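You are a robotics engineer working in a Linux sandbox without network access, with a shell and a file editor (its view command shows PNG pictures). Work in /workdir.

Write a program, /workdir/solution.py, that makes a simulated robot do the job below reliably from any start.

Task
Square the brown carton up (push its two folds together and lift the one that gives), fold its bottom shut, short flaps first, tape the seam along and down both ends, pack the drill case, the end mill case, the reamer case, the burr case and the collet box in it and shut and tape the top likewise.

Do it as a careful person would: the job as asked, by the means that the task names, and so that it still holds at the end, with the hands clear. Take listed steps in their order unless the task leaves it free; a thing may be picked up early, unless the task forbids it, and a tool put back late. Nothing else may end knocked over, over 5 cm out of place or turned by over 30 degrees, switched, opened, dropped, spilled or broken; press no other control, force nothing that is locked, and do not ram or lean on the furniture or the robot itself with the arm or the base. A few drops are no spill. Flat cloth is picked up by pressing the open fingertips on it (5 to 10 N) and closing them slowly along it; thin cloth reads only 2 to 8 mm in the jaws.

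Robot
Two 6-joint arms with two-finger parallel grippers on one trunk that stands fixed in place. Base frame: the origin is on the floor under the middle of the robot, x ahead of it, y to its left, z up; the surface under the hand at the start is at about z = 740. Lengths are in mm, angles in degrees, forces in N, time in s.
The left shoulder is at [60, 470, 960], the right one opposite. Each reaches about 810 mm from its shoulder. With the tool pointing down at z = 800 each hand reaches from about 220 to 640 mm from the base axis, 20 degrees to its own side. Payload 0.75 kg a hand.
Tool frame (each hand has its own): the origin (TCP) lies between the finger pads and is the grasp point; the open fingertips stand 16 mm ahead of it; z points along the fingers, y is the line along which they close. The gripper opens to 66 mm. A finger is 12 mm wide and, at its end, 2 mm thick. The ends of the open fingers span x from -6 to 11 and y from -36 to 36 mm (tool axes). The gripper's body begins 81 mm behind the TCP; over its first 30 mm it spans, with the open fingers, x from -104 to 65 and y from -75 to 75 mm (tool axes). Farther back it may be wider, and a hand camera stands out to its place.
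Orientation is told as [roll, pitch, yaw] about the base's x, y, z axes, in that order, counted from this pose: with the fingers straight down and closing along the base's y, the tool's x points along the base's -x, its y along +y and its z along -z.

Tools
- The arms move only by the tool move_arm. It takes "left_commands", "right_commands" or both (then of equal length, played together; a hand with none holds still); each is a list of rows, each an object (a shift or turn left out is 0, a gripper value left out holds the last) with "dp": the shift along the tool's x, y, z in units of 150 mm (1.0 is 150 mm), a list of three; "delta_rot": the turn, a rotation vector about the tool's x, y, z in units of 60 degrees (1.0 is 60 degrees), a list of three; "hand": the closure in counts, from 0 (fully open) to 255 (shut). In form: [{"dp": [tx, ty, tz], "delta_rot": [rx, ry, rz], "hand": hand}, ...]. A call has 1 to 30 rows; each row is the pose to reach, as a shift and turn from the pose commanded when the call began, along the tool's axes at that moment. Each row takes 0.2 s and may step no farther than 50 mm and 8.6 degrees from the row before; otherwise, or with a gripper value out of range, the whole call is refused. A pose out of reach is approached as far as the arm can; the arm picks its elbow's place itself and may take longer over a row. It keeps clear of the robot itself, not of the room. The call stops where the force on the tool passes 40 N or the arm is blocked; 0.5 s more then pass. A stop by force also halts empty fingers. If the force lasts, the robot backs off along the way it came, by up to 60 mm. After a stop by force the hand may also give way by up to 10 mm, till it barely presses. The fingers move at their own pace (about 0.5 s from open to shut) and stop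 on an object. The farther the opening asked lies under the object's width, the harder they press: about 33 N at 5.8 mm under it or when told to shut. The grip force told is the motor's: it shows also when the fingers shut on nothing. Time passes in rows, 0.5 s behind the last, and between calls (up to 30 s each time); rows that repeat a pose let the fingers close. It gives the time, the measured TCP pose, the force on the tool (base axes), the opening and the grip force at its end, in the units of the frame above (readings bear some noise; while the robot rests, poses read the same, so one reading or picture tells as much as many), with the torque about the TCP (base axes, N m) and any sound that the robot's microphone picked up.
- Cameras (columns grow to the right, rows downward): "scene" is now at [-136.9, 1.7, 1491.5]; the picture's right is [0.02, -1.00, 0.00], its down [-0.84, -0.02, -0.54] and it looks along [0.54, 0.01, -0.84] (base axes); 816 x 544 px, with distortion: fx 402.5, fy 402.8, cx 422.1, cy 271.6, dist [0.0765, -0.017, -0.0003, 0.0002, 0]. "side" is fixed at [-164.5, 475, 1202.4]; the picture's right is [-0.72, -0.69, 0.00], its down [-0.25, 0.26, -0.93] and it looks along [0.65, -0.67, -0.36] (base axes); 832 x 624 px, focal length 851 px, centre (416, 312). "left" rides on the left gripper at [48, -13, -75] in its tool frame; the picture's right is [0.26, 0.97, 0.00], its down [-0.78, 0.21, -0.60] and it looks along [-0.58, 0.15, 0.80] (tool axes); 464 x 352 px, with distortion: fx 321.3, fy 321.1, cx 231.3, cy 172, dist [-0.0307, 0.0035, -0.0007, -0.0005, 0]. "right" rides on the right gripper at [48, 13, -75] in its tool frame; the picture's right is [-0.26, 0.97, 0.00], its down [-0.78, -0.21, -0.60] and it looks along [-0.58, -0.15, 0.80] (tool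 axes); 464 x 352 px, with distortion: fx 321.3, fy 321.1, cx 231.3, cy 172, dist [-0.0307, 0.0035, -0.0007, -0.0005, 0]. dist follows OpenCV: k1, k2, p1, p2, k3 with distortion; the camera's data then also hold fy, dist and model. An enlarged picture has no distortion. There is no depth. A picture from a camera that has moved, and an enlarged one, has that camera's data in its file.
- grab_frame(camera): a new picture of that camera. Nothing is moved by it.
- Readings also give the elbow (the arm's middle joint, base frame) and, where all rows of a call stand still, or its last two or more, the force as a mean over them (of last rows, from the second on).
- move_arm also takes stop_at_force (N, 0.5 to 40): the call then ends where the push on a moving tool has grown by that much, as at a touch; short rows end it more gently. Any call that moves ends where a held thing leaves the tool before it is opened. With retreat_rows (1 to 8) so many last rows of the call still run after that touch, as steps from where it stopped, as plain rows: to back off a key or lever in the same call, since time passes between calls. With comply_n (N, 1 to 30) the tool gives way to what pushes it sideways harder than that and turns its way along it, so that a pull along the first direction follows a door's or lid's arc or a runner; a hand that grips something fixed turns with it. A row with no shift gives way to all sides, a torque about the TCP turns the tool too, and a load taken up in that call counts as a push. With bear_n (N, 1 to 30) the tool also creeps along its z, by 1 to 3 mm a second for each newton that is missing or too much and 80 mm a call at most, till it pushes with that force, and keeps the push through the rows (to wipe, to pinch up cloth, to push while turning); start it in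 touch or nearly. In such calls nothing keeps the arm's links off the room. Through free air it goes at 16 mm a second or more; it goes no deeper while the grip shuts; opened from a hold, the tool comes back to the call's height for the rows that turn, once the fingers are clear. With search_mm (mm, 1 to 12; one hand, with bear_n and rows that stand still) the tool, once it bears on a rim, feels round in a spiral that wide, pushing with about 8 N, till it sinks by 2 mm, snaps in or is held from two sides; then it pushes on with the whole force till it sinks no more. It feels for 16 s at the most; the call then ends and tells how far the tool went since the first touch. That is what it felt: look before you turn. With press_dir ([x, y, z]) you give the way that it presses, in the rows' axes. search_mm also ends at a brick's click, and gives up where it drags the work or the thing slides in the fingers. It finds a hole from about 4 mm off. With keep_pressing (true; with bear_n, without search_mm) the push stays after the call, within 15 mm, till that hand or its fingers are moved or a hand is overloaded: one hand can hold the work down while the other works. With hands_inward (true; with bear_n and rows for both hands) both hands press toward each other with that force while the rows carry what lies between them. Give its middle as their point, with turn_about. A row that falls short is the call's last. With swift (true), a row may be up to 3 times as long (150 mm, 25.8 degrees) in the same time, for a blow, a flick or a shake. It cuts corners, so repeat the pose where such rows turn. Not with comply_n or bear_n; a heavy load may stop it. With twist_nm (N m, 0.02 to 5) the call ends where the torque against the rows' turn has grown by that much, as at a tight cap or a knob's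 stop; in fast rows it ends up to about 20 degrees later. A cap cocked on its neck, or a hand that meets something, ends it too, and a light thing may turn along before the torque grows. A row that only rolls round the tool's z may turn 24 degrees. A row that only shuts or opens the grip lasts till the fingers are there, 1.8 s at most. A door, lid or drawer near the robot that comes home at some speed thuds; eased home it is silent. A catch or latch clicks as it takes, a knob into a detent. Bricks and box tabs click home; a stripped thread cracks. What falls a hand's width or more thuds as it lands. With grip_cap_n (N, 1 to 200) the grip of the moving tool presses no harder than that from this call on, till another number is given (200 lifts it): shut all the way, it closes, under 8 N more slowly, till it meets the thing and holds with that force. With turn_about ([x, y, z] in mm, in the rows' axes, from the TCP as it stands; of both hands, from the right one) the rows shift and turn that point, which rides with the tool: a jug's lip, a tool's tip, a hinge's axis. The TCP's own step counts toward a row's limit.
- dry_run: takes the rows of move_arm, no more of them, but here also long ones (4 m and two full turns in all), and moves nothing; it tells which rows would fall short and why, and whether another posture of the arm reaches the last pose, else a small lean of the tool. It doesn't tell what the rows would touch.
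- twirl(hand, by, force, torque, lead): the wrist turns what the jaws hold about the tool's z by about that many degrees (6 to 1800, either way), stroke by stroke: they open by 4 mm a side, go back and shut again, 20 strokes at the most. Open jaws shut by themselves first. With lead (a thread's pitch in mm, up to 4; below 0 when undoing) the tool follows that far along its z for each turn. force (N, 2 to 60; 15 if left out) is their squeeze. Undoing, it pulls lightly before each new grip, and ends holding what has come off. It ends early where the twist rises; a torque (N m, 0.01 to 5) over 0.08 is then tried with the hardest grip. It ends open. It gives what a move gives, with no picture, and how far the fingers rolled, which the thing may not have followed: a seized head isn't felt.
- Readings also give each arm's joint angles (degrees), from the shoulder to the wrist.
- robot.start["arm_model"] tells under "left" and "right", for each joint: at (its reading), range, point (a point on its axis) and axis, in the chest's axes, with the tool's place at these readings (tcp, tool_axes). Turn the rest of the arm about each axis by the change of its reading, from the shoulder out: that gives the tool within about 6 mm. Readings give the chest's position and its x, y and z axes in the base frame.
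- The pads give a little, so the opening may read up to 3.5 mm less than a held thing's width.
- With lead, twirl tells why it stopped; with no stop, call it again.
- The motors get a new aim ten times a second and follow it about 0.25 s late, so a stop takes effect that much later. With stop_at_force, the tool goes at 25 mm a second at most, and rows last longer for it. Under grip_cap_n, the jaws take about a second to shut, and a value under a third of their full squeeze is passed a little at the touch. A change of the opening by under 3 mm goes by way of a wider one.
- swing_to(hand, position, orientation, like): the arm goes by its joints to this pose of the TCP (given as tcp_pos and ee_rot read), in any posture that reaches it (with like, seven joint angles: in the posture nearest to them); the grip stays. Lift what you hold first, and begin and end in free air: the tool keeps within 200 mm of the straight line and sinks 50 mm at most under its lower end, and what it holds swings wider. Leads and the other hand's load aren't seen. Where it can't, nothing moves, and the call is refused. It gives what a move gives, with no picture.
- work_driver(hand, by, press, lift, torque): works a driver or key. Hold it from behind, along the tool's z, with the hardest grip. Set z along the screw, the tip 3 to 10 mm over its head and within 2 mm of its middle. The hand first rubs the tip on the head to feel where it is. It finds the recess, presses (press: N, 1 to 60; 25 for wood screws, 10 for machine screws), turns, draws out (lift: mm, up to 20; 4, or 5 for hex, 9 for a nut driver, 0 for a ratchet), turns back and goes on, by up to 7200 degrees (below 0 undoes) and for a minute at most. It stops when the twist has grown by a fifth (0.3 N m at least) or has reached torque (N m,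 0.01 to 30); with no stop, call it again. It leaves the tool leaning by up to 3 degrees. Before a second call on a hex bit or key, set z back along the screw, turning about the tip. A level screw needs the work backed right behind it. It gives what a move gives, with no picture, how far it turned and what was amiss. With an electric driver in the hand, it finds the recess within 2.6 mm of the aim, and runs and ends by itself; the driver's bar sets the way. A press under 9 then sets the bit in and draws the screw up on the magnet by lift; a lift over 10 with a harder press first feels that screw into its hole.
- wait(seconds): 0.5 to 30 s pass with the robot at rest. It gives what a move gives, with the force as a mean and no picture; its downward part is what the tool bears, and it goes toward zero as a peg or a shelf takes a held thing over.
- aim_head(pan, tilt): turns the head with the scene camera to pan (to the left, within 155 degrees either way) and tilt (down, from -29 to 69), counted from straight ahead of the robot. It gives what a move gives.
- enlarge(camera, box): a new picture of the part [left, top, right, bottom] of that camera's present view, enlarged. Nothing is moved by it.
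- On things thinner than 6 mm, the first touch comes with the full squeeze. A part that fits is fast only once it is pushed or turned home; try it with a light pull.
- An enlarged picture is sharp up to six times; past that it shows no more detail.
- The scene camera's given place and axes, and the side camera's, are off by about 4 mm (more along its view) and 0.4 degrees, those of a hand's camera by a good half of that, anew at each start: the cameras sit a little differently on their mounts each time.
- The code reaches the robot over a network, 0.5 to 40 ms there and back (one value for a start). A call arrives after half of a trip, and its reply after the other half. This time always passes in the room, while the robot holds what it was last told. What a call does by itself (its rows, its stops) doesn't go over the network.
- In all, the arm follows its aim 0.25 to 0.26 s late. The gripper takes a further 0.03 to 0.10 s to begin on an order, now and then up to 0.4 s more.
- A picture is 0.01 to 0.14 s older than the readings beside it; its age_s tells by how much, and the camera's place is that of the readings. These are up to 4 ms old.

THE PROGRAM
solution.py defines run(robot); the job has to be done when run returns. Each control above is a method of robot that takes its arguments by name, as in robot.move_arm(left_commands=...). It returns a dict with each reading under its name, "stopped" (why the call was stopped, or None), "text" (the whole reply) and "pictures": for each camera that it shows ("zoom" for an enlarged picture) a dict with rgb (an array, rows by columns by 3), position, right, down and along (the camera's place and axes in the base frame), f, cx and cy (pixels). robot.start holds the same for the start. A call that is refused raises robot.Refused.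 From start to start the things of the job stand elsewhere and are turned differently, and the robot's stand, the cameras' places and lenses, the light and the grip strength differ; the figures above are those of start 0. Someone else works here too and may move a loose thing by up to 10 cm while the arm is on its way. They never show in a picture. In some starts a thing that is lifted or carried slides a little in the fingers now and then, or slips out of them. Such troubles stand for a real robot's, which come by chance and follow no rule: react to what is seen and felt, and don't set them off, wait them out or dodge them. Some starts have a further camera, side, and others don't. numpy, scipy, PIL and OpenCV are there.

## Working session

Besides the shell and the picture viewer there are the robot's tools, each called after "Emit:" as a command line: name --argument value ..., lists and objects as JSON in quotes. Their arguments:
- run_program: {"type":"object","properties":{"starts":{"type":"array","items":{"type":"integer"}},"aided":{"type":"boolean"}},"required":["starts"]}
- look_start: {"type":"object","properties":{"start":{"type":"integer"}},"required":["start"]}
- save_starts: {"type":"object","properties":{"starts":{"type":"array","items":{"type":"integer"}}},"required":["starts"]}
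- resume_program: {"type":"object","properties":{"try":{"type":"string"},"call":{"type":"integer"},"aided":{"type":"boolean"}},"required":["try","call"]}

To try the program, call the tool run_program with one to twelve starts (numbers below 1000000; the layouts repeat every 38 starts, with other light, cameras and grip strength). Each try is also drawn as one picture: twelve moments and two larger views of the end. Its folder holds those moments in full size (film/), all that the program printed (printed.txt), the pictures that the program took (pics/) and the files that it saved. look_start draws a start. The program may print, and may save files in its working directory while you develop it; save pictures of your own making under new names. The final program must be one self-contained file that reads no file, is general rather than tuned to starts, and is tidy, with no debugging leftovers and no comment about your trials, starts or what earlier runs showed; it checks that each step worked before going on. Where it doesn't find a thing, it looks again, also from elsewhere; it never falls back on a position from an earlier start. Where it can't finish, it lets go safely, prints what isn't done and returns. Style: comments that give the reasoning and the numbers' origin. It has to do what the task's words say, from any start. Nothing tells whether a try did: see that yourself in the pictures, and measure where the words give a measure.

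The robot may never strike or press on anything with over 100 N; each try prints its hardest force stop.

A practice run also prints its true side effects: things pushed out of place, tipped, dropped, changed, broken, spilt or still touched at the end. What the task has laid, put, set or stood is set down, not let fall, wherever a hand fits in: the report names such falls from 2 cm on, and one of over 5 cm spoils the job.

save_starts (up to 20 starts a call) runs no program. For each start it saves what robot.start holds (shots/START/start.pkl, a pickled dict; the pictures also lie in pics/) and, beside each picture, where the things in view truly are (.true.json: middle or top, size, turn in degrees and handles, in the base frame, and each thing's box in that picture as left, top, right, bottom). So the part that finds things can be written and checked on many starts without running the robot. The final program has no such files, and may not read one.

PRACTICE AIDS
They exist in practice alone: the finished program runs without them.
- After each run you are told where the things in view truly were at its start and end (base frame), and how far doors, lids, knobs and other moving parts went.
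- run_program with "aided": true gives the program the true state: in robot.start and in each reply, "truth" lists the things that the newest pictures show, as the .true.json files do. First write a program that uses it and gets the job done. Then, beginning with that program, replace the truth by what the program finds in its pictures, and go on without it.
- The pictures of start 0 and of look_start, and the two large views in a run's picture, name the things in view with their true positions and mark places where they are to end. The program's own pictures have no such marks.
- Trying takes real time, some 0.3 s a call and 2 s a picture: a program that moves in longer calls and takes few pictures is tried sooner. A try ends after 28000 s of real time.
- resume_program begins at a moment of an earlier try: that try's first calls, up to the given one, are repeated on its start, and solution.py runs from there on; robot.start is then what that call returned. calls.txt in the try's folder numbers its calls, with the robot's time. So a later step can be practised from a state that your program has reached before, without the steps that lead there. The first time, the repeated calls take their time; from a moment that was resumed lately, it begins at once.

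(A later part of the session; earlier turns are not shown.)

Emit:
run_program --starts '[186,187,188,189,190,193,195,197,199,200,201,202]'

```text
start 186: the program ran to its end; ended at 1119 s after 543 calls; force stops 0; side effects: none; picture: runs/127_start186/film.png
truly, at the start (base frame, mm): brown carton middle [416.0, -64.0, 742.0], turned -77.0 degrees; drill case middle [472.0, 144.0, 751.0], turned -87.0 degrees; brown carton inside top [375.0, -74.0, 818.0], turned -77.0 degrees; end mill case middle [502.0, 323.0, 752.0], turned -127.0 degrees; reamer case middle [638.0, 231.0, 753.0], turned 14.0 degrees; burr case middle [320.0, 191.0, 750.0], turned -66.0 degrees; collet box middle [614.0, 320.0, 764.0], turned -37.0 degrees; brown carton left bottom flap middle [330.0, -58.0, 748.0], turned to 0.0 degrees (shut 90.0, open 0.0); brown carton front bottom flap middle [332.0, -84.0, 742.0], turned to 0.0 degrees (shut 90.0, open 0.0); brown carton left wall middle [411.0, -40.0, 748.0], turned to 2.0 degrees (shut 90.0, open 0.0); brown carton back bottom flap middle [366.0, -230.0, 751.0], turned to 0.0 degrees (shut 90.0, open 0.0); brown carton back wall middle [450.0, -210.0, 751.0], turned to 178.0 degrees (shut 90.0, open 0.0); brown carton left top flap middle [491.0, -21.0, 748.0], turned to 0.0 degrees (shut 90.0, open 0.0); brown carton front top flap middle [500.0, -45.0, 742.0], turned to 0.0 degrees (shut 90.0, open 0.0); brown carton back top flap middle [534.0, -191.0, 751.0], turned to 0.0 degrees (shut 90.0, open 0.0); leaflet middle [759.0, -80.0, 873.0], turned -107.0 degrees
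truly, at the end (base frame, mm): brown carton middle [449.0, -41.0, 790.0], turned -40.0 degrees; drill case middle [442.0, -132.0, 758.0], turned 50.0 degrees; brown carton inside top [400.0, -100.0, 748.0], turned -40.0 degrees; end mill case middle [360.0, -60.0, 759.0], turned 48.0 degrees; reamer case middle [396.0, -100.0, 756.0], turned -130.0 degrees; burr case middle [384.0, -125.0, 779.0], turned -131.0 degrees; collet box middle [431.0, -66.0, 793.0], turned 51.0 degrees; blue tape gun middle [556.0, -468.0, 769.0], turned 6.0 degrees; brown carton back top flap middle [378.0, -132.0, 838.0], turned to 90.0 degrees (shut 90.0, open 0.0); brown carton right top flap middle [449.0, -143.0, 834.0], turned to 90.1 degrees (shut 90.0, open 0.0); brown carton back wall middle [354.0, -162.0, 790.0], turned to 91.7 degrees (shut 90.0, open 0.0); brown carton right wall middle [479.0, -167.0, 790.0], turned to 88.3 degrees (shut 90.0, open 0.0)
truly, parts that move: brown carton left bottom flap turns from 90 (shut) to 0 (open) degrees: 0 at the start, 0 to 161.8 on the way, 89.7 at the end; brown carton front bottom flap turns from 90 (shut) to 0 (open) degrees: 0 at the start, -0.3 to 90.5 on the way, 90 at the end; brown carton left wall turns from 90 (shut) to 0 (open) degrees: 2 at the start, 2 to 97.6 on the way, 88.3 at the end; brown carton back bottom flap turns from 90 (shut) to 0 (open) degrees: 0 at the start, -1.5 to 90.5 on the way, 90 at the end; brown carton back wall turns from 90 (shut) to 0 (open) degrees: 178 at the start, 82.4 to 178 on the way, 91.7 at the end; brown carton left top flap turns from 90 (shut) to 0 (open) degrees: 0 at the start, 0 to 145.2 on the way, 90 at the end; brown carton front top flap turns from 90 (shut) to 0 (open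) degrees: 0 at the start, -124.3 to 90.3 on the way, 90.3 at the end; brown carton back top flap turns from 90 (shut) to 0 (open) degrees: 0 at the start, -125.2 to 90.3 on the way, 90 at the end
The carton is packed and sealed.

start 187: the program ran to its end; ended at 1212 s after 588 calls; force stops 0; side effects: none; picture: runs/127_start187/film.png
truly, at the start (base frame, mm): brown carton middle [467.0, -72.0, 742.0], turned -70.0 degrees; drill case middle [454.0, 86.0, 751.0], turned 175.0 degrees; brown carton inside top [427.0, -86.0, 818.0], turned -70.0 degrees; end mill case middle [429.0, 177.0, 752.0], turned -156.0 degrees; reamer case middle [623.0, 63.0, 753.0], turned 169.0 degrees; burr case middle [584.0, 307.0, 750.0], turned 173.0 degrees; collet box middle [306.0, 149.0, 764.0], turned -135.0 degrees; brown carton left bottom flap middle [381.0, -76.0, 748.0], turned to 0.0 degrees (shut 90.0, open 0.0); brown carton front bottom flap middle [386.0, -101.0, 742.0], turned to 0.0 degrees (shut 90.0, open 0.0); brown carton left wall middle [458.0, -48.0, 748.0], turned to 2.0 degrees (shut 90.0, open 0.0); brown carton back bottom flap middle [437.0, -242.0, 751.0], turned to 0.0 degrees (shut 90.0, open 0.0); brown carton back wall middle [518.0, -213.0, 751.0], turned to 178.0 degrees (shut 90.0, open 0.0); brown carton left top flap middle [536.0, -20.0, 748.0], turned to 0.0 degrees (shut 90.0, open 0.0); brown carton front top flap middle [548.0, -42.0, 742.0], turned to 0.0 degrees (shut 90.0, open 0.0); brown carton back top flap middle [599.0, -183.0, 751.0], turned to 0.0 degrees (shut 90.0, open 0.0)
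truly, at the end (base frame, mm): brown carton middle [446.0, -43.0, 790.0], turned -42.0 degrees; drill case middle [440.0, -132.0, 758.0], turned 48.0 degrees; brown carton inside top [394.0, -100.0, 748.0], turned -42.0 degrees; end mill case middle [357.0, -56.0, 759.0], turned -133.0 degrees; reamer case middle [394.0, -99.0, 756.0], turned -132.0 degrees; burr case middle [377.0, -121.0, 779.0], turned 46.0 degrees; collet box middle [424.0, -69.0, 793.0], turned 48.0 degrees; blue tape gun middle [491.0, -564.0, 769.0], turned 32.0 degrees; brown carton back top flap middle [373.0, -133.0, 838.0], turned to 90.2 degrees (shut 90.0, open 0.0); brown carton right top flap middle [443.0, -146.0, 834.0], turned to 90.4 degrees (shut 90.0, open 0.0); brown carton back wall middle [348.0, -162.0, 790.0], turned to 92.6 degrees (shut 90.0, open 0.0); brown carton right wall middle [472.0, -171.0, 790.0], turned to 87.4 degrees (shut 90.0, open 0.0)
truly, parts that move: brown carton left bottom flap turns from 90 (shut) to 0 (open) degrees: 0 at the start, 0 to 162.7 on the way, 89.7 at the end; brown carton front bottom flap turns from 90 (shut) to 0 (open) degrees: 0 at the start, -0.1 to 90.4 on the way, 90 at the end; brown carton left wall turns from 90 (shut) to 0 (open) degrees: 2 at the start, 2 to 107.3 on the way, 87.4 at the end; brown carton back bottom flap turns from 90 (shut) to 0 (open) degrees: 0 at the start, -1.5 to 90.4 on the way, 90 at the end; brown carton back wall turns from 90 (shut) to 0 (open) degrees: 178 at the start, 72.8 to 178 on the way, 92.6 at the end; brown carton left top flap turns from 90 (shut) to 0 (open) degrees: 0 at the start, 0 to 145.2 on the way, 90.1 at the end; brown carton front top flap turns from 90 (shut) to 0 (open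) degrees: 0 at the start, -122.8 to 90.4 on the way, 90.3 at the end; brown carton back top flap turns from 90 (shut) to 0 (open) degrees: 0 at the start, -117.8 to 90.3 on the way, 90.2 at the end
The carton is packed and sealed.

start 188: the program ran to its end; ended at 1346 s after 647 calls; force stops 0; side effects: none; picture: runs/127_start188/film.png
truly, at the start (base frame, mm): brown carton middle [458.0, -350.0, 742.0], turned 16.0 degrees; drill case middle [452.0, -78.0, 751.0], turned 126.0 degrees; brown carton inside top [470.0, -391.0, 818.0], turned 16.0 degrees; end mill case middle [599.0, 113.0, 752.0], turned -76.0 degrees; reamer case middle [488.0, 90.0, 753.0], turned 146.0 degrees; burr case middle [330.0, 1.0, 750.0], turned -1.0 degrees; collet box middle [316.0, -109.0, 764.0], turned -152.0 degrees; brown carton left wall middle [434.0, -357.0, 748.0], turned to 2.0 degrees (shut 90.0, open 0.0); brown carton left bottom flap middle [457.0, -436.0, 748.0], turned to 0.0 degrees (shut 90.0, open 0.0); brown carton front bottom flap middle [482.0, -433.0, 742.0], turned to 0.0 degrees (shut 90.0, open 0.0); brown carton left top flap middle [412.0, -278.0, 748.0], turned to 0.0 degrees (shut 90.0, open 0.0); brown carton front top flap middle [435.0, -267.0, 742.0], turned to 0.0 degrees (shut 90.0, open 0.0); blue tape gun middle [455.0, -646.0, 769.0], turned 8.0 degrees; brown carton back wall middle [603.0, -310.0, 751.0], turned to 178.0 degrees (shut 90.0, open 0.0); brown carton back bottom flap middle [626.0, -393.0, 751.0], turned to 0.0 degrees (shut 90.0, open 0.0); brown carton back top flap middle [580.0, -227.0, 751.0], turned to 0.0 degrees (shut 90.0, open 0.0)
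truly, at the end (base frame, mm): brown carton middle [445.0, -39.0, 790.0], turned -40.0 degrees; drill case middle [442.0, -127.0, 758.0], turned -127.0 degrees; brown carton inside top [396.0, -98.0, 748.0], turned -40.0 degrees; end mill case middle [357.0, -62.0, 759.0], turned 52.0 degrees; reamer case middle [397.0, -97.0, 756.0], turned -130.0 degrees; burr case middle [380.0, -119.0, 779.0], turned -128.0 degrees; collet box middle [424.0, -64.0, 793.0], turned 50.0 degrees; brown carton back top flap middle [374.0, -129.0, 838.0], turned to 90.0 degrees (shut 90.0, open 0.0); brown carton right top flap middle [446.0, -140.0, 834.0], turned to 90.1 degrees (shut 90.0, open 0.0); blue tape gun middle [459.0, -642.0, 769.0], turned 7.0 degrees; brown carton back wall middle [349.0, -159.0, 790.0], turned to 91.2 degrees (shut 90.0, open 0.0); brown carton right wall middle [476.0, -164.0, 790.0], turned to 88.8 degrees (shut 90.0, open 0.0)
truly, parts that move: brown carton left wall turns from 90 (shut) to 0 (open) degrees: 2 at the start, 2 to 98.6 on the way, 88.8 at the end; brown carton left bottom flap turns from 90 (shut) to 0 (open) degrees: 0 at the start, 0 to 159.8 on the way, 89.7 at the end; brown carton front bottom flap turns from 90 (shut) to 0 (open) degrees: 0 at the start, -0.3 to 90.5 on the way, 90 at the end; brown carton left top flap turns from 90 (shut) to 0 (open) degrees: 0 at the start, 0 to 145.1 on the way, 90 at the end; brown carton front top flap turns from 90 (shut) to 0 (open) degrees: 0 at the start, -121.2 to 90.3 on the way, 90.3 at the end; brown carton back wall turns from 90 (shut) to 0 (open) degrees: 178 at the start, 81.4 to 178 on the way, 91.2 at the end; brown carton back bottom flap turns from 90 (shut) to 0 (open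) degrees: 0 at the start, -1.5 to 90.5 on the way, 90 at the end; brown carton back top flap turns from 90 (shut) to 0 (open) degrees: 0 at the start, -129.9 to 90.3 on the way, 90 at the end
Trying to make room: the burr case is not squarely in the jaws (0.1 mm).
The carton is packed and sealed.

start 189: the program ran to its end; ended at 968 s after 480 calls; force stops 0; side effects: none; picture: runs/127_start189/film.png
truly, at the start (base frame, mm): brown carton middle [453.0, -214.0, 742.0], turned -67.0 degrees; drill case middle [428.0, -54.0, 751.0], turned -1.0 degrees; brown carton inside top [414.0, -231.0, 818.0], turned -67.0 degrees; end mill case middle [340.0, 44.0, 752.0], turned -159.0 degrees; reamer case middle [616.0, -70.0, 753.0], turned 173.0 degrees; burr case middle [532.0, 69.0, 750.0], turned -71.0 degrees; collet box middle [426.0, 202.0, 764.0], turned -92.0 degrees; brown carton back bottom flap middle [432.0, -386.0, 751.0], turned to 0.0 degrees (shut 90.0, open 0.0); brown carton back wall middle [512.0, -352.0, 751.0], turned to 178.0 degrees (shut 90.0, open 0.0); brown carton right bottom flap middle [446.0, -407.0, 744.0], turned to -0.0 degrees (shut 90.0, open 0.0); brown carton right wall middle [522.0, -375.0, 744.0], turned to 2.0 degrees (shut 90.0, open 0.0); brown carton front bottom flap middle [373.0, -248.0, 742.0], turned to 0.0 degrees (shut 90.0, open 0.0); brown carton left bottom flap middle [367.0, -223.0, 748.0], turned to 0.0 degrees (shut 90.0, open 0.0); brown carton left wall middle [443.0, -191.0, 748.0], turned to 2.0 degrees (shut 90.0, open 0.0); brown carton back top flap middle [591.0, -318.0, 751.0], turned to 0.0 degrees (shut 90.0, open 0.0); brown carton right top flap middle [597.0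, -343.0, 744.0], turned to -0.0 degrees (shut 90.0, open 0.0)
truly, at the end (base frame, mm): brown carton middle [428.0, 2.0, 790.0], turned -89.0 degrees; drill case middle [578.0, 137.0, 751.0], turned -1.0 degrees; brown carton inside top [351.0, 1.0, 748.0], turned -89.0 degrees; end mill case middle [329.0, 227.0, 752.0], turned -89.0 degrees; reamer case middle [403.0, -619.0, 753.0], turned -90.0 degrees; burr case middle [552.0, 222.0, 750.0], turned -91.0 degrees; collet box middle [426.0, 202.0, 764.0], turned -92.0 degrees; brown carton left top flap middle [349.0, 100.0, 872.0], turned to 0.0 degrees (shut 90.0, open 0.0); brown carton left wall middle [349.0, 100.0, 790.0], turned to 88.4 degrees (shut 90.0, open 0.0)
truly, parts that move: brown carton back bottom flap turns from 90 (shut) to 0 (open) degrees: 0 at the start, -1.5 to 90.5 on the way, 90.2 at the end; brown carton back wall turns from 90 (shut) to 0 (open) degrees: 178 at the start, 80.8 to 178 on the way, 91.6 at the end; brown carton right bottom flap turns from 90 (shut) to 0 (open) degrees: -0 at the start, -0 to 164.3 on the way, 91.1 at the end; brown carton right wall turns from 90 (shut) to 0 (open) degrees: 2 at the start, 2 to 99.2 on the way, 88.4 at the end; brown carton front bottom flap turns from 90 (shut) to 0 (open) degrees: 0 at the start, 0 to 90.5 on the way, 90.2 at the end; brown carton left bottom flap turns from 90 (shut) to 0 (open) degrees: 0 at the start, 0 to 161.2 on the way, 90.6 at the end; brown carton left wall turns from 90 (shut) to 0 (open) degrees: 2 at the start, 2 to 99.2 on the way, 88.4 at the end; brown carton back top flap turns from 90 (shut) to 0 (open) degrees: 0 at the start, -129.3 to 3.4 on the way, -74 at the end
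Trying to pack the drill case: the left hand cannot reach [615. 133. 756.].
Trying to pack the drill case: the left hand cannot reach [615. 133. 756.].
Trying to pack the drill case: the left hand cannot reach [614. 133. 755.].
Trying to pack the drill case: the left hand cannot reach [615. 134. 755.].
Trying to pack the drill case: the left hand cannot reach [615. 133. 756.].
Trying to pack the drill case: the left hand cannot reach [615. 133. 756.].
Not done: pack the drill case; pack the end mill case; pack the reamer case; pack the burr case; pack the collet box; fold and tape its top.

start 190: the program ran to its end; ended at 1314 s after 628 calls; force stops 0; side effects: none; picture: runs/127_start190/film.png
truly, at the start (base frame, mm): brown carton middle [445.0, -277.0, 742.0], turned -82.0 degrees; drill case middle [347.0, -48.0, 751.0], turned 27.0 degrees; brown carton inside top [404.0, -283.0, 818.0], turned -82.0 degrees; end mill case middle [417.0, 79.0, 752.0], turned -27.0 degrees; reamer case middle [510.0, -49.0, 753.0], turned 66.0 degrees; burr case middle [599.0, 130.0, 750.0], turned 26.0 degrees; collet box middle [475.0, 209.0, 764.0], turned -87.0 degrees; brown carton left bottom flap middle [360.0, -264.0, 748.0], turned to 0.0 degrees (shut 90.0, open 0.0); brown carton left wall middle [442.0, -252.0, 748.0], turned to 2.0 degrees (shut 90.0, open 0.0); brown carton front bottom flap middle [360.0, -289.0, 742.0], turned to 0.0 degrees (shut 90.0, open 0.0); brown carton left top flap middle [523.0, -241.0, 748.0], turned to 0.0 degrees (shut 90.0, open 0.0); brown carton front top flap middle [531.0, -265.0, 742.0], turned to 0.0 degrees (shut 90.0, open 0.0); brown carton back bottom flap middle [381.0, -438.0,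 751.0], turned to 0.0 degrees (shut 90.0, open 0.0); brown carton back wall middle [466.0, -426.0, 751.0], turned to 178.0 degrees (shut 90.0, open 0.0); brown carton right bottom flap middle [388.0, -462.0, 744.0], turned to -0.0 degrees (shut 90.0, open 0.0); brown carton right wall middle [470.0, -451.0, 744.0], turned to 2.0 degrees (shut 90.0, open 0.0)
truly, at the end (base frame, mm): brown carton middle [455.0, -43.0, 790.0], turned -42.0 degrees; drill case middle [444.0, -141.0, 758.0], turned -133.0 degrees; brown carton inside top [403.0, -100.0, 748.0], turned -42.0 degrees; end mill case middle [370.0, -67.0, 759.0], turned 55.0 degrees; reamer case middle [416.0, -93.0, 756.0], turned 48.0 degrees; burr case middle [384.0, -125.0, 779.0], turned 48.0 degrees; collet box middle [434.0, -73.0, 793.0], turned 137.0 degrees; brown carton back top flap middle [382.0, -133.0, 838.0], turned to 90.1 degrees (shut 90.0, open 0.0); brown carton right top flap middle [452.0, -146.0, 834.0], turned to 90.0 degrees (shut 90.0, open 0.0); blue tape gun middle [502.0, -608.0, 769.0], turned 8.0 degrees; brown carton back wall middle [357.0, -161.0, 790.0], turned to 92.6 degrees (shut 90.0, open 0.0); brown carton right wall middle [481.0, -171.0, 790.0], turned to 87.4 degrees (shut 90.0, open 0.0)
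truly, parts that move: brown carton left bottom flap turns from 90 (shut) to 0 (open) degrees: 0 at the start, 0 to 158.3 on the way, 89.7 at the end; brown carton left wall turns from 90 (shut) to 0 (open) degrees: 2 at the start, 2 to 98.3 on the way, 87.4 at the end; brown carton front bottom flap turns from 90 (shut) to 0 (open) degrees: 0 at the start, 0 to 90.4 on the way, 90 at the end; brown carton left top flap turns from 90 (shut) to 0 (open) degrees: 0 at the start, 0 to 145.3 on the way, 90 at the end; brown carton front top flap turns from 90 (shut) to 0 (open) degrees: 0 at the start, -119.7 to 90.4 on the way, 90.3 at the end; brown carton back bottom flap turns from 90 (shut) to 0 (open) degrees: 0 at the start, -1.5 to 90.4 on the way, 90 at the end; brown carton back wall turns from 90 (shut) to 0 (open) degrees: 178 at the start, 81.7 to 178 on the way, 92.6 at the end; brown carton right bottom flap turns from 90 (shut) to 0 (open) degrees: -0 at the start, -0 to 159.6 on the way, 89.7 at the end
Trying to pack the burr case: the burr case is not squarely in the jaws (0.2 mm).
The carton is packed and sealed.

start 193: the program ran to its end; ended at 1243 s after 608 calls; force stops 0; side effects: none; picture: runs/127_start193/film.png
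truly, at the start (base frame, mm): brown carton middle [435.0, -74.0, 742.0], turned -83.0 degrees; drill case middle [443.0, 242.0, 751.0], turned -17.0 degrees; brown carton inside top [394.0, -80.0, 818.0], turned -83.0 degrees; end mill case middle [648.0, 266.0, 752.0], turned 12.0 degrees; reamer case middle [330.0, 166.0, 753.0], turned 176.0 degrees; burr case middle [357.0, 362.0, 750.0], turned 90.0 degrees; collet box middle [486.0, 162.0, 764.0], turned -6.0 degrees; brown carton left bottom flap middle [350.0, -60.0, 748.0], turned to 0.0 degrees (shut 90.0, open 0.0); brown carton front bottom flap middle [350.0, -85.0, 742.0], turned to 0.0 degrees (shut 90.0, open 0.0); brown carton back bottom flap middle [369.0, -234.0, 751.0], turned to 0.0 degrees (shut 90.0, open 0.0); brown carton left wall middle [432.0, -49.0, 748.0], turned to 2.0 degrees (shut 90.0, open 0.0); brown carton right bottom flap middle [376.0, -258.0, 744.0], turned to -0.0 degrees (shut 90.0, open 0.0); brown carton back wall middle [455.0, -223.0, 751.0], turned to 178.0 degrees (shut 90.0, open 0.0); brown carton right wall middle [458.0, -248.0, 744.0], turned to 2.0 degrees (shut 90.0, open 0.0); brown carton left top flap middle [514.0, -39.0, 748.0], turned to 0.0 degrees (shut 90.0, open 0.0); brown carton front top flap middle [521.0, -63.0, 742.0], turned to 0.0 degrees (shut 90.0, open 0.0)
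truly, at the end (base frame, mm): brown carton middle [448.0, -41.0, 790.0], turned -39.0 degrees; drill case middle [445.0, -131.0, 758.0], turned -131.0 degrees; brown carton inside top [400.0, -101.0, 748.0], turned -39.0 degrees; end mill case middle [362.0, -60.0, 759.0], turned 55.0 degrees; reamer case middle [400.0, -95.0, 756.0], turned -131.0 degrees; burr case middle [387.0, -120.0, 779.0], turned 52.0 degrees; collet box middle [428.0, -67.0, 793.0], turned 141.0 degrees; blue tape gun middle [503.0, -402.0, 769.0], turned 11.0 degrees; brown carton back top flap middle [377.0, -132.0, 838.0], turned to 90.0 degrees (shut 90.0, open 0.0); brown carton right top flap middle [450.0, -141.0, 834.0], turned to 90.1 degrees (shut 90.0, open 0.0); brown carton back wall middle [353.0, -162.0, 790.0], turned to 90.6 degrees (shut 90.0, open 0.0); brown carton right wall middle [480.0, -165.0, 790.0], turned to 89.4 degrees (shut 90.0, open 0.0)
truly, parts that move: brown carton left bottom flap turns from 90 (shut) to 0 (open) degrees: 0 at the start, 0 to 162.9 on the way, 89.7 at the end; brown carton front bottom flap turns from 90 (shut) to 0 (open) degrees: 0 at the start, -0.3 to 90.6 on the way, 90 at the end; brown carton back bottom flap turns from 90 (shut) to 0 (open) degrees: 0 at the start, -1.5 to 90.6 on the way, 90 at the end; brown carton left wall turns from 90 (shut) to 0 (open) degrees: 2 at the start, 2 to 98.7 on the way, 89.4 at the end; brown carton right bottom flap turns from 90 (shut) to 0 (open) degrees: -0 at the start, -0 to 163.5 on the way, 89.7 at the end; brown carton back wall turns from 90 (shut) to 0 (open) degrees: 178 at the start, 81.4 to 178 on the way, 90.6 at the end; brown carton right wall turns from 90 (shut) to 0 (open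) degrees: 2 at the start, 2 to 98.6 on the way, 89.4 at the end; brown carton left top flap turns from 90 (shut) to 0 (open) degrees: 0 at the start, 0 to 145.2 on the way, 90 at the end
Trying to pack the end mill case: the end mill case is not squarely in the jaws (0.0 mm).
Trying to pack the burr case: stopped in row 9 (left hand): the held thing left the tool; the commanded pose is now the measured one.
The carton is packed and sealed.

start 195: the program ran to its end; ended at 1211 s after 587 calls; force stops 0; side effects: none; picture: runs/127_start195/film.png
truly, at the start (base frame, mm): brown carton middle [385.0, -185.0, 742.0], turned -90.0 degrees; drill case middle [345.0, 5.0, 751.0], turned 0.0 degrees; brown carton inside top [343.0, -185.0, 818.0], turned -90.0 degrees; end mill case middle [316.0, 162.0, 752.0], turned 98.0 degrees; reamer case middle [591.0, -49.0, 753.0], turned 111.0 degrees; burr case middle [532.0, 224.0, 750.0], turned -44.0 degrees; collet box middle [395.0, 214.0, 764.0], turned -60.0 degrees; brown carton back top flap middle [471.0, -335.0, 751.0], turned to 0.0 degrees (shut 90.0, open 0.0); brown carton back wall middle [385.0, -335.0, 751.0], turned to 178.0 degrees (shut 90.0, open 0.0); brown carton front top flap middle [471.0, -185.0, 742.0], turned to 0.0 degrees (shut 90.0, open 0.0); brown carton back bottom flap middle [299.0, -335.0, 751.0], turned to 0.0 degrees (shut 90.0, open 0.0); brown carton left top flap middle [467.0, -160.0, 748.0], turned to 0.0 degrees (shut 90.0, open 0.0); brown carton left wall middle [385.0, -160.0, 748.0], turned to 2.0 degrees (shut 90.0, open 0.0); blue tape gun middle [404.0, -586.0, 769.0], turned 10.0 degrees; brown carton front bottom flap middle [299.0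, -185.0, 742.0], turned to 0.0 degrees (shut 90.0, open 0.0); brown carton left bottom flap middle [303.0, -160.0, 748.0], turned to 0.0 degrees (shut 90.0, open 0.0)
truly, at the end (base frame, mm): brown carton middle [461.0, -37.0, 790.0], turned -40.0 degrees; drill case middle [458.0, -123.0, 758.0], turned -130.0 degrees; brown carton inside top [411.0, -96.0, 748.0], turned -40.0 degrees; end mill case middle [372.0, -58.0, 759.0], turned -129.0 degrees; reamer case middle [418.0, -90.0, 756.0], turned -129.0 degrees; burr case middle [399.0, -113.0, 779.0], turned 50.0 degrees; collet box middle [446.0, -58.0, 793.0], turned 140.0 degrees; blue tape gun middle [406.0, -581.0, 769.0], turned 10.0 degrees; brown carton back top flap middle [391.0, -129.0, 838.0], turned to 90.1 degrees (shut 90.0, open 0.0); brown carton right top flap middle [461.0, -140.0, 834.0], turned to 90.1 degrees (shut 90.0, open 0.0); brown carton back wall middle [366.0, -159.0, 790.0], turned to 92.2 degrees (shut 90.0, open 0.0); brown carton right wall middle [491.0, -164.0, 790.0], turned to 87.8 degrees (shut 90.0, open 0.0)
truly, parts that move: brown carton back top flap turns from 90 (shut) to 0 (open) degrees: 0 at the start, -125 to 90.3 on the way, 90.1 at the end; brown carton back wall turns from 90 (shut) to 0 (open) degrees: 178 at the start, 82.7 to 178 on the way, 92.2 at the end; brown carton front top flap turns from 90 (shut) to 0 (open) degrees: 0 at the start, -124.2 to 90.3 on the way, 90.3 at the end; brown carton back bottom flap turns from 90 (shut) to 0 (open) degrees: 0 at the start, -0.2 to 90.4 on the way, 90 at the end; brown carton left top flap turns from 90 (shut) to 0 (open) degrees: 0 at the start, 0 to 145.2 on the way, 90 at the end; brown carton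 left wall turns from 90 (shut) to 0 (open) degrees: 2 at the start, 2 to 97.3 on the way, 87.8 at the end; brown carton front bottom flap turns from 90 (shut) to 0 (open) degrees: 0 at the start, -0.2 to 90.4 on the way, 90 at the end; brown carton left bottom flap turns from 90 (shut) to 0 (open) degrees: 0 at the start, 0 to 161.1 on the way, 89.7 at the end
The carton is packed and sealed.

start 197: the program ran to its end; ended at 1122 s after 541 calls; force stops 0; side effects: none; picture: runs/127_start197/film.png
truly, at the start (base frame, mm): drill case middle [459.0, 215.0, 751.0], turned 14.0 degrees; brown carton inside top [318.0, -146.0, 818.0], turned -89.0 degrees; end mill case middle [317.0, 180.0, 752.0], turned 82.0 degrees; reamer case middle [515.0, 71.0, 753.0], turned -84.0 degrees; burr case middle [631.0, 80.0, 750.0], turned -41.0 degrees; collet box middle [612.0, 310.0, 764.0], turned -148.0 degrees; brown carton left wall middle [359.0, -120.0, 748.0], turned to 2.0 degrees (shut 90.0, open 0.0); brown carton left bottom flap middle [277.0, -122.0, 748.0], turned to 0.0 degrees (shut 90.0, open 0.0); brown carton front bottom flap middle [274.0, -147.0, 742.0], turned to 0.0 degrees (shut 90.0, open 0.0); brown carton left top flap middle [442.0, -117.0, 748.0], turned to 0.0 degrees (shut 90.0, open 0.0); brown carton front top flap middle [446.0, -142.0, 742.0], turned to 0.0 degrees (shut 90.0, open 0.0); brown carton back wall middle [364.0, -295.0, 751.0], turned to 178.0 degrees (shut 90.0, open 0.0); brown carton back bottom flap middle [278.0, -297.0, 751.0], turned to 0.0 degrees (shut 90.0, open 0.0); brown carton right wall middle [365.0, -320.0, 744.0], turned to 2.0 degrees (shut 90.0, open 0.0); brown carton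 right bottom flap middle [282.0, -322.0, 744.0], turned to -0.0 degrees (shut 90.0, open 0.0); brown carton back top flap middle [450.0, -292.0, 751.0], turned to 0.0 degrees (shut 90.0, open 0.0)
truly, at the end (base frame, mm): brown carton middle [457.0, -47.0, 790.0], turned -42.0 degrees; drill case middle [450.0, -137.0, 758.0], turned 47.0 degrees; brown carton inside top [405.0, -104.0, 748.0], turned -42.0 degrees; end mill case middle [371.0, -68.0, 759.0], turned 54.0 degrees; reamer case middle [408.0, -102.0, 756.0], turned 47.0 degrees; burr case middle [386.0, -126.0, 779.0], turned -133.0 degrees; collet box middle [439.0, -71.0, 793.0], turned -134.0 degrees; blue tape gun middle [535.0, -521.0, 769.0], turned 25.0 degrees; brown carton back top flap middle [384.0, -137.0, 838.0], turned to 90.1 degrees (shut 90.0, open 0.0); brown carton right top flap middle [454.0, -150.0, 834.0], turned to 90.0 degrees (shut 90.0, open 0.0); brown carton back wall middle [359.0, -166.0, 790.0], turned to 92.6 degrees (shut 90.0, open 0.0); brown carton right wall middle [483.0, -175.0, 790.0], turned to 87.4 degrees (shut 90.0, open 0.0)
truly, parts that move: brown carton left wall turns from 90 (shut) to 0 (open) degrees: 2 at the start, 2 to 96.4 on the way, 87.4 at the end; brown carton left bottom flap turns from 90 (shut) to 0 (open) degrees: 0 at the start, 0 to 160.3 on the way, 89.7 at the end; brown carton front bottom flap turns from 90 (shut) to 0 (open) degrees: 0 at the start, -0.1 to 90.4 on the way, 90 at the end; brown carton left top flap turns from 90 (shut) to 0 (open) degrees: 0 at the start, 0 to 145.2 on the way, 90 at the end; brown carton front top flap turns from 90 (shut) to 0 (open) degrees: 0 at the start, -121.1 to 90.3 on the way,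 90.3 at the end; brown carton back wall turns from 90 (shut) to 0 (open) degrees: 178 at the start, 83.6 to 178 on the way, 92.6 at the end; brown carton back bottom flap turns from 90 (shut) to 0 (open) degrees: 0 at the start, -1.5 to 90.4 on the way, 90 at the end; brown carton right wall turns from 90 (shut) to 0 (open) degrees: 2 at the start, 2 to 96.4 on the way, 87.4 at the end
The carton is packed and sealed.

start 199: the program ran to its end; ended at 1406 s after 676 calls; force stops 0; side effects: none; picture: runs/127_start199/film.png
truly, at the start (base frame, mm): brown carton middle [379.0, -353.0, 742.0], turned -15.0 degrees; drill case middle [381.0, -153.0, 751.0], turned 15.0 degrees; brown carton inside top [369.0, -394.0, 818.0], turned -15.0 degrees; end mill case middle [363.0, -45.0, 752.0], turned -16.0 degrees; reamer case middle [576.0, -154.0, 753.0], turned -114.0 degrees; burr case middle [456.0, 132.0, 750.0], turned 120.0 degrees; collet box middle [478.0, 7.0, 764.0], turned -91.0 degrees; brown carton left bottom flap middle [334.0, -426.0, 748.0], turned to 0.0 degrees (shut 90.0, open 0.0); brown carton left wall middle [355.0, -346.0, 748.0], turned to 2.0 degrees (shut 90.0, open 0.0); brown carton front bottom flap middle [357.0, -436.0, 742.0], turned to 0.0 degrees (shut 90.0, open 0.0); brown carton left top flap middle [376.0, -267.0, 748.0], turned to 0.0 degrees (shut 90.0, open 0.0); brown carton front top flap middle [401.0, -269.0, 742.0], turned to 0.0 degrees (shut 90.0, open 0.0); brown carton back bottom flap middle [502.0, -474.0, 751.0], turned to 0.0 degrees (shut 90.0, open 0.0); brown carton back wall middle [524.0, -391.0, 751.0], turned to 178.0 degrees (shut 90.0, open 0.0); brown carton right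 bottom flap middle [528.0, -477.0, 744.0], turned to -0.0 degrees (shut 90.0, open 0.0); brown carton back top flap middle [546.0, -308.0, 751.0], turned to 0.0 degrees (shut 90.0, open 0.0)
truly, at the end (base frame, mm): brown carton middle [451.0, -37.0, 790.0], turned -40.0 degrees; drill case middle [451.0, -126.0, 758.0], turned -128.0 degrees; brown carton inside top [402.0, -96.0, 748.0], turned -40.0 degrees; end mill case middle [362.0, -59.0, 759.0], turned 51.0 degrees; reamer case middle [405.0, -96.0, 756.0], turned 51.0 degrees; burr case middle [386.0, -121.0, 779.0], turned -128.0 degrees; collet box middle [434.0, -64.0, 793.0], turned -40.0 degrees; brown carton back top flap middle [382.0, -129.0, 838.0], turned to 90.0 degrees (shut 90.0, open 0.0); brown carton right top flap middle [452.0, -140.0, 834.0], turned to 90.1 degrees (shut 90.0, open 0.0); brown carton back wall middle [357.0, -159.0, 790.0], turned to 92.6 degrees (shut 90.0, open 0.0); brown carton right wall middle [482.0, -163.0, 790.0], turned to 87.4 degrees (shut 90.0, open 0.0)
truly, parts that move: brown carton left bottom flap turns from 90 (shut) to 0 (open) degrees: 0 at the start, 0 to 161.6 on the way, 89.7 at the end; brown carton left wall turns from 90 (shut) to 0 (open) degrees: 2 at the start, 2 to 101 on the way, 87.4 at the end; brown carton front bottom flap turns from 90 (shut) to 0 (open) degrees: 0 at the start, 0 to 90.4 on the way, 90 at the end; brown carton left top flap turns from 90 (shut) to 0 (open) degrees: 0 at the start, 0 to 145.2 on the way, 90 at the end; brown carton front top flap turns from 90 (shut) to 0 (open) degrees: 0 at the start, -121.5 to 90.3 on the way, 90.3 at the end; brown carton back bottom flap turns from 90 (shut) to 0 (open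) degrees: 0 at the start, 0 to 90.4 on the way, 90 at the end; brown carton back wall turns from 90 (shut) to 0 (open) degrees: 178 at the start, 79.1 to 178 on the way, 92.6 at the end; brown carton right bottom flap turns from 90 (shut) to 0 (open) degrees: -0 at the start, -0 to 162.9 on the way, 89.7 at the end
The carton is packed and sealed.

start 200: the program ran to its end; ended at 343 s after 180 calls; force stops 0; side effects: none; picture: runs/127_start200/film.png
truly, at the start (base frame, mm): brown carton middle [471.0, -113.0, 742.0], turned -91.0 degrees; drill case middle [468.0, 66.0, 751.0], turned -168.0 degrees; brown carton inside top [429.0, -112.0, 818.0], turned -91.0 degrees; end mill case middle [513.0, 278.0, 752.0], turned 56.0 degrees; reamer case middle [606.0, 50.0, 753.0], turned 117.0 degrees; burr case middle [622.0, 170.0, 750.0], turned -32.0 degrees; collet box middle [467.0, 159.0, 764.0], turned 161.0 degrees; brown carton back bottom flap middle [381.0, -261.0, 751.0], turned to 0.0 degrees (shut 90.0, open 0.0); brown carton front bottom flap middle [384.0, -111.0, 742.0], turned to 0.0 degrees (shut 90.0, open 0.0); brown carton left bottom flap middle [389.0, -86.0, 748.0], turned to 0.0 degrees (shut 90.0, open 0.0); brown carton right bottom flap middle [384.0, -286.0, 744.0], turned to -0.0 degrees (shut 90.0, open 0.0); brown carton back wall middle [467.0, -263.0, 751.0], turned to 178.0 degrees (shut 90.0, open 0.0); brown carton left wall middle [471.0, -88.0, 748.0], turned to 2.0 degrees (shut 90.0, open 0.0); brown carton right wall middle [467.0, -289.0, 744.0], turned to 2.0 degrees (shut 90.0, open 0.0); brown carton back top flap middle [554.0, -265.0, 751.0], turned to 0.0 degrees (shut 90.0,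 open 0.0); brown carton left top flap middle [554.0, -90.0, 748.0], turned to 0.0 degrees (shut 90.0, open 0.0)
truly, at the end (base frame, mm): brown carton middle [471.0, -113.0, 742.0], turned -91.0 degrees; drill case middle [504.0, 359.0, 751.0], turned 91.0 degrees; brown carton inside top [429.0, -112.0, 818.0], turned -91.0 degrees; end mill case middle [565.0, 181.0, 752.0], turned -90.0 degrees; reamer case middle [673.0, 58.0, 753.0], turned 114.0 degrees; burr case middle [594.0, 375.0, 750.0], turned 89.0 degrees; collet box middle [590.0, 269.0, 764.0], turned -91.0 degrees; blue tape gun middle [464.0, -535.0, 769.0], turned -11.0 degrees; brown carton right bottom flap middle [384.0, -286.0, 744.0], turned to -0.0 degrees (shut 90.0, open 0.0); brown carton back bottom flap middle [381.0, -261.0, 751.0], turned to 0.0 degrees (shut 90.0, open 0.0); brown carton right wall middle [467.0, -289.0, 744.0], turned to 2.0 degrees (shut 90.0, open 0.0); brown carton back wall middle [467.0, -263.0, 751.0], turned to 178.0 degrees (shut 90.0, open 0.0); brown carton right top flap middle [549.0, -290.0, 744.0], turned to -0.0 degrees (shut 90.0, open 0.0); brown carton back top flap middle [554.0, -265.0, 751.0], turned to 0.0 degrees (shut 90.0, open 0.0)
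truly, parts that move: brown carton back bottom flap turns from 90 (shut) to 0 (open) degrees: 0 at the start, 0 to 0 on the way, 0 at the end; brown carton front bottom flap turns from 90 (shut) to 0 (open) degrees: 0 at the start, 0 to 0 on the way, 0 at the end; brown carton left bottom flap turns from 90 (shut) to 0 (open) degrees: 0 at the start, 0 to 0 on the way, 0 at the end; brown carton right bottom flap turns from 90 (shut) to 0 (open) degrees: -0 at the start, -0 to -0 on the way, -0 at the end; brown carton back wall turns from 90 (shut) to 0 (open) degrees: 178 at the start, 178 to 178 on the way, 178 at the end; brown carton left wall turns from 90 (shut) to 0 (open) degrees: 2 at the start, 2 to 2 on the way, 2 at the end; brown carton right wall turns from 90 (shut) to 0 (open) degrees: 2 at the start, 2 to 2 on the way, 2 at the end; brown carton back top flap turns from 90 (shut) to 0 (open) degrees: 0 at the start, 0 to 0 on the way, 0 at the end
Trying to make room: the reamer case is not squarely in the jaws (0.0 mm).
Trying to make room: there is no room to move the reamer case out of the way.
Trying to make room: there is no room to move the reamer case out of the way.
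Trying to make room: there is no room to move the reamer case out of the way.
Trying to make room: there is no room to move the reamer case out of the way.
Trying to make room: there is no room to move the reamer case out of the way.
Not done: make room; square the carton up; stand it bottom up; fold and tape its bottom; turn it over; spread its flaps; pack the drill case; pack the end mill case; pack the reamer case; pack the burr case; pack the collet box; fold and tape its top.

start 201: the program ran to its end; ended at 1208 s after 581 calls; force stops 1, the hardest at 42 N; side effects: none; picture: runs/127_start201/film.png
truly, at the start (base frame, mm): brown carton middle [358.0, -149.0, 742.0], turned -89.0 degrees; drill case middle [397.0, 59.0, 751.0], turned 83.0 degrees; brown carton inside top [316.0, -150.0, 818.0], turned -89.0 degrees; end mill case middle [397.0, 236.0, 752.0], turned 0.0 degrees; reamer case middle [520.0, 130.0, 753.0], turned 36.0 degrees; burr case middle [654.0, 170.0, 750.0], turned 15.0 degrees; collet box middle [516.0, 266.0, 764.0], turned 139.0 degrees; brown carton left wall middle [357.0, -124.0, 748.0], turned to 2.0 degrees (shut 90.0, open 0.0); brown carton left top flap middle [440.0, -122.0, 748.0], turned to 0.0 degrees (shut 90.0, open 0.0); brown carton front top flap middle [444.0, -147.0, 742.0], turned to 0.0 degrees (shut 90.0, open 0.0); brown carton back wall middle [362.0, -299.0, 751.0], turned to 178.0 degrees (shut 90.0, open 0.0); brown carton left bottom flap middle [275.0, -126.0, 748.0], turned to 0.0 degrees (shut 90.0, open 0.0); brown carton front bottom flap middle [272.0, -151.0, 742.0], turned to 0.0 degrees (shut 90.0, open 0.0); brown carton back top flap middle [448.0, -297.0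, 751.0], turned to 0.0 degrees (shut 90.0, open 0.0); brown carton right wall middle [362.0, -324.0, 744.0], turned to 2.0 degrees (shut 90.0, open 0.0); brown carton back bottom flap middle [276.0, -301.0, 751.0], turned to 0.0 degrees (shut 90.0, open 0.0)
truly, at the end (base frame, mm): brown carton middle [450.0, -44.0, 790.0], turned -40.0 degrees; drill case middle [443.0, -135.0, 758.0], turned 50.0 degrees; brown carton inside top [400.0, -102.0, 748.0], turned -40.0 degrees; end mill case middle [365.0, -66.0, 759.0], turned 54.0 degrees; reamer case middle [400.0, -105.0, 756.0], turned -130.0 degrees; burr case middle [380.0, -128.0, 779.0], turned -130.0 degrees; collet box middle [423.0, -76.0, 802.0], turned 50.0 degrees; blue tape gun middle [443.0, -538.0, 769.0], turned -1.0 degrees; brown carton back top flap middle [377.0, -134.0, 838.0], turned to 90.1 degrees (shut 90.0, open 0.0); brown carton right top flap middle [449.0, -145.0, 834.0], turned to 90.1 degrees (shut 90.0, open 0.0); brown carton back wall middle [353.0, -163.0, 790.0], turned to 91.2 degrees (shut 90.0, open 0.0); brown carton right wall middle [479.0, -169.0, 790.0], turned to 88.8 degrees (shut 90.0, open 0.0)
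truly, parts that move: brown carton left wall turns from 90 (shut) to 0 (open) degrees: 2 at the start, 2 to 97.8 on the way, 88.8 at the end; brown carton left top flap turns from 90 (shut) to 0 (open) degrees: 0 at the start, 0 to 145.2 on the way, 90 at the end; brown carton front top flap turns from 90 (shut) to 0 (open) degrees: 0 at the start, -123.1 to 90.3 on the way, 90.3 at the end; brown carton back wall turns from 90 (shut) to 0 (open) degrees: 178 at the start, 82.2 to 178 on the way, 91.2 at the end; brown carton left bottom flap turns from 90 (shut) to 0 (open) degrees: 0 at the start, 0 to 161.2 on the way, 89.7 at the end; brown carton front bottom flap turns from 90 (shut) to 0 (open) degrees: 0 at the start, -0.3 to 90.5 on the way, 90 at the end; brown carton back top flap turns from 90 (shut) to 0 (open) degrees: 0 at the start, -131 to 90.3 on the way, 90.1 at the end; brown carton right wall turns from 90 (shut) to 0 (open) degrees: 2 at the start, 2 to 97.8 on the way, 88.8 at the end
Trying to pack the reamer case: stopped in row 9 (left hand): the force on the tool passed its limit at 42 N (the readings are from after the stop); the commanded pose is now the measured one.
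The carton is packed and sealed.

start 202: the program ran to its end; ended at 1286 s after 627 calls; force stops 0; side effects: none; picture: runs/127_start202/film.png
truly, at the start (base frame, mm): brown carton middle [361.0, -253.0, 742.0], turned -76.0 degrees; drill case middle [337.0, 134.0, 751.0], turned 165.0 degrees; brown carton inside top [320.0, -263.0, 818.0], turned -76.0 degrees; end mill case middle [420.0, 43.0, 752.0], turned -163.0 degrees; reamer case middle [420.0, -83.0, 753.0], turned 34.0 degrees; burr case middle [546.0, -131.0, 750.0], turned 123.0 degrees; collet box middle [576.0, 10.0, 764.0], turned -116.0 degrees; brown carton back bottom flap middle [313.0, -419.0, 751.0], turned to 0.0 degrees (shut 90.0, open 0.0); brown carton back wall middle [397.0, -398.0, 751.0], turned to 178.0 degrees (shut 90.0, open 0.0); brown carton front bottom flap middle [277.0, -273.0, 742.0], turned to 0.0 degrees (shut 90.0, open 0.0); brown carton left bottom flap middle [275.0, -248.0, 748.0], turned to 0.0 degrees (shut 90.0, open 0.0); brown carton left wall middle [355.0, -228.0, 748.0], turned to 2.0 degrees (shut 90.0, open 0.0); brown carton back top flap middle [481.0, -378.0, 751.0], turned to 0.0 degrees (shut 90.0, open 0.0); brown carton front top flap middle [445.0, -232.0, 742.0], turned to 0.0 degrees (shut 90.0, open 0.0); brown carton left top flap middle [435.0, -209.0, 748.0], turned to 0.0 degrees (shut 90.0, open 0.0)
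truly, at the end (base frame, mm): brown carton middle [449.0, -47.0, 790.0], turned -40.0 degrees; drill case middle [445.0, -142.0, 758.0], turned 48.0 degrees; brown carton inside top [400.0, -105.0, 748.0], turned -40.0 degrees; end mill case middle [361.0, -63.0, 759.0], turned 49.0 degrees; reamer case middle [408.0, -102.0, 756.0], turned -129.0 degrees; burr case middle [392.0, -126.0, 779.0], turned -128.0 degrees; collet box middle [429.0, -69.0, 793.0], turned 51.0 degrees; brown carton back top flap middle [375.0, -136.0, 838.0], turned to 90.1 degrees (shut 90.0, open 0.0); brown carton right top flap middle [448.0, -147.0, 834.0], turned to 90.6 degrees (shut 90.0, open 0.0); brown carton back wall middle [351.0, -165.0, 790.0], turned to 90.4 degrees (shut 90.0, open 0.0); brown carton right wall middle [478.0, -172.0, 790.0], turned to 89.6 degrees (shut 90.0, open 0.0)
truly, parts that move: brown carton back bottom flap turns from 90 (shut) to 0 (open) degrees: 0 at the start, -1.5 to 91.1 on the way, 90 at the end; brown carton back wall turns from 90 (shut) to 0 (open) degrees: 178 at the start, 74 to 178 on the way, 90.4 at the end; brown carton front bottom flap turns from 90 (shut) to 0 (open) degrees: 0 at the start, 0 to 91.1 on the way, 90 at the end; brown carton left bottom flap turns from 90 (shut) to 0 (open) degrees: 0 at the start, 0 to 163.2 on the way, 89.7 at the end; brown carton left wall turns from 90 (shut) to 0 (open) degrees: 2 at the start, 2 to 106.1 on the way, 89.6 at the end; brown carton back top flap turns from 90 (shut) to 0 (open) degrees: 0 at the start, -126.2 to 90.4 on the way, 90.1 at the end; brown carton front top flap turns from 90 (shut) to 0 (open) degrees: 0 at the start, -129.4 to 90.4 on the way, 90.3 at the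 end; brown carton left top flap turns from 90 (shut) to 0 (open) degrees: 0 at the start, 0 to 145.2 on the way, 90.5 at the end
The carton is packed and sealed.
```

```bash
cd /workdir/dev; for d in ../runs/127_start*; do echo "## $(basename $d)"; cut -c1-130 $d/printed.txt; done
```

```text
## 127_start186
The carton is packed and sealed.
## 127_start187
The carton is packed and sealed.
## 127_start188
Trying to make room: the burr case is not squarely in the jaws (0.1 mm).
The carton is packed and sealed.
## 127_start189
Trying to pack the drill case: the left hand cannot reach [615. 133. 756.].
Trying to pack the drill case: the left hand cannot reach [615. 133. 756.].
Trying to pack the drill case: the left hand cannot reach [614. 133. 755.].
Trying to pack the drill case: the left hand cannot reach [615. 134. 755.].
Trying to pack the drill case: the left hand cannot reach [615. 133. 756.].
Trying to pack the drill case: the left hand cannot reach [615. 133. 756.].
Not done: pack the drill case; pack the end mill case; pack the reamer case; pack the burr case; pack the collet box; fold and tap
## 127_start190
Trying to pack the burr case: the burr case is not squarely in the jaws (0.2 mm).
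The carton is packed and sealed.
## 127_start193
Trying to pack the end mill case: the end mill case is not squarely in the jaws (0.0 mm).
Trying to pack the burr case: stopped in row 9 (left hand): the held thing left the tool; the commanded pose is now the measured o
The carton is packed and sealed.
## 127_start195
The carton is packed and sealed.
## 127_start197
The carton is packed and sealed.
## 127_start199
The carton is packed and sealed.
## 127_start200
Trying to make room: the reamer case is not squarely in the jaws (0.0 mm).
Trying to make room: there is no room to move the reamer case out of the way.
Trying to make room: there is no room to move the reamer case out of the way.
Trying to make room: there is no room to move the reamer case out of the way.
Trying to make room: there is no room to move the reamer case out of the way.
Trying to make room: there is no room to move the reamer case out of the way.
Not done: make room; square the carton up; stand it bottom up; fold and tape its bottom; turn it over; spread its flaps; pack the 
## 127_start201
Trying to pack the reamer case: stopped in row 9 (left hand): the force on the tool passed its limit at 42 N (the readings are fro
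The carton is packed and sealed.
## 127_start202
The carton is packed and sealed.
```

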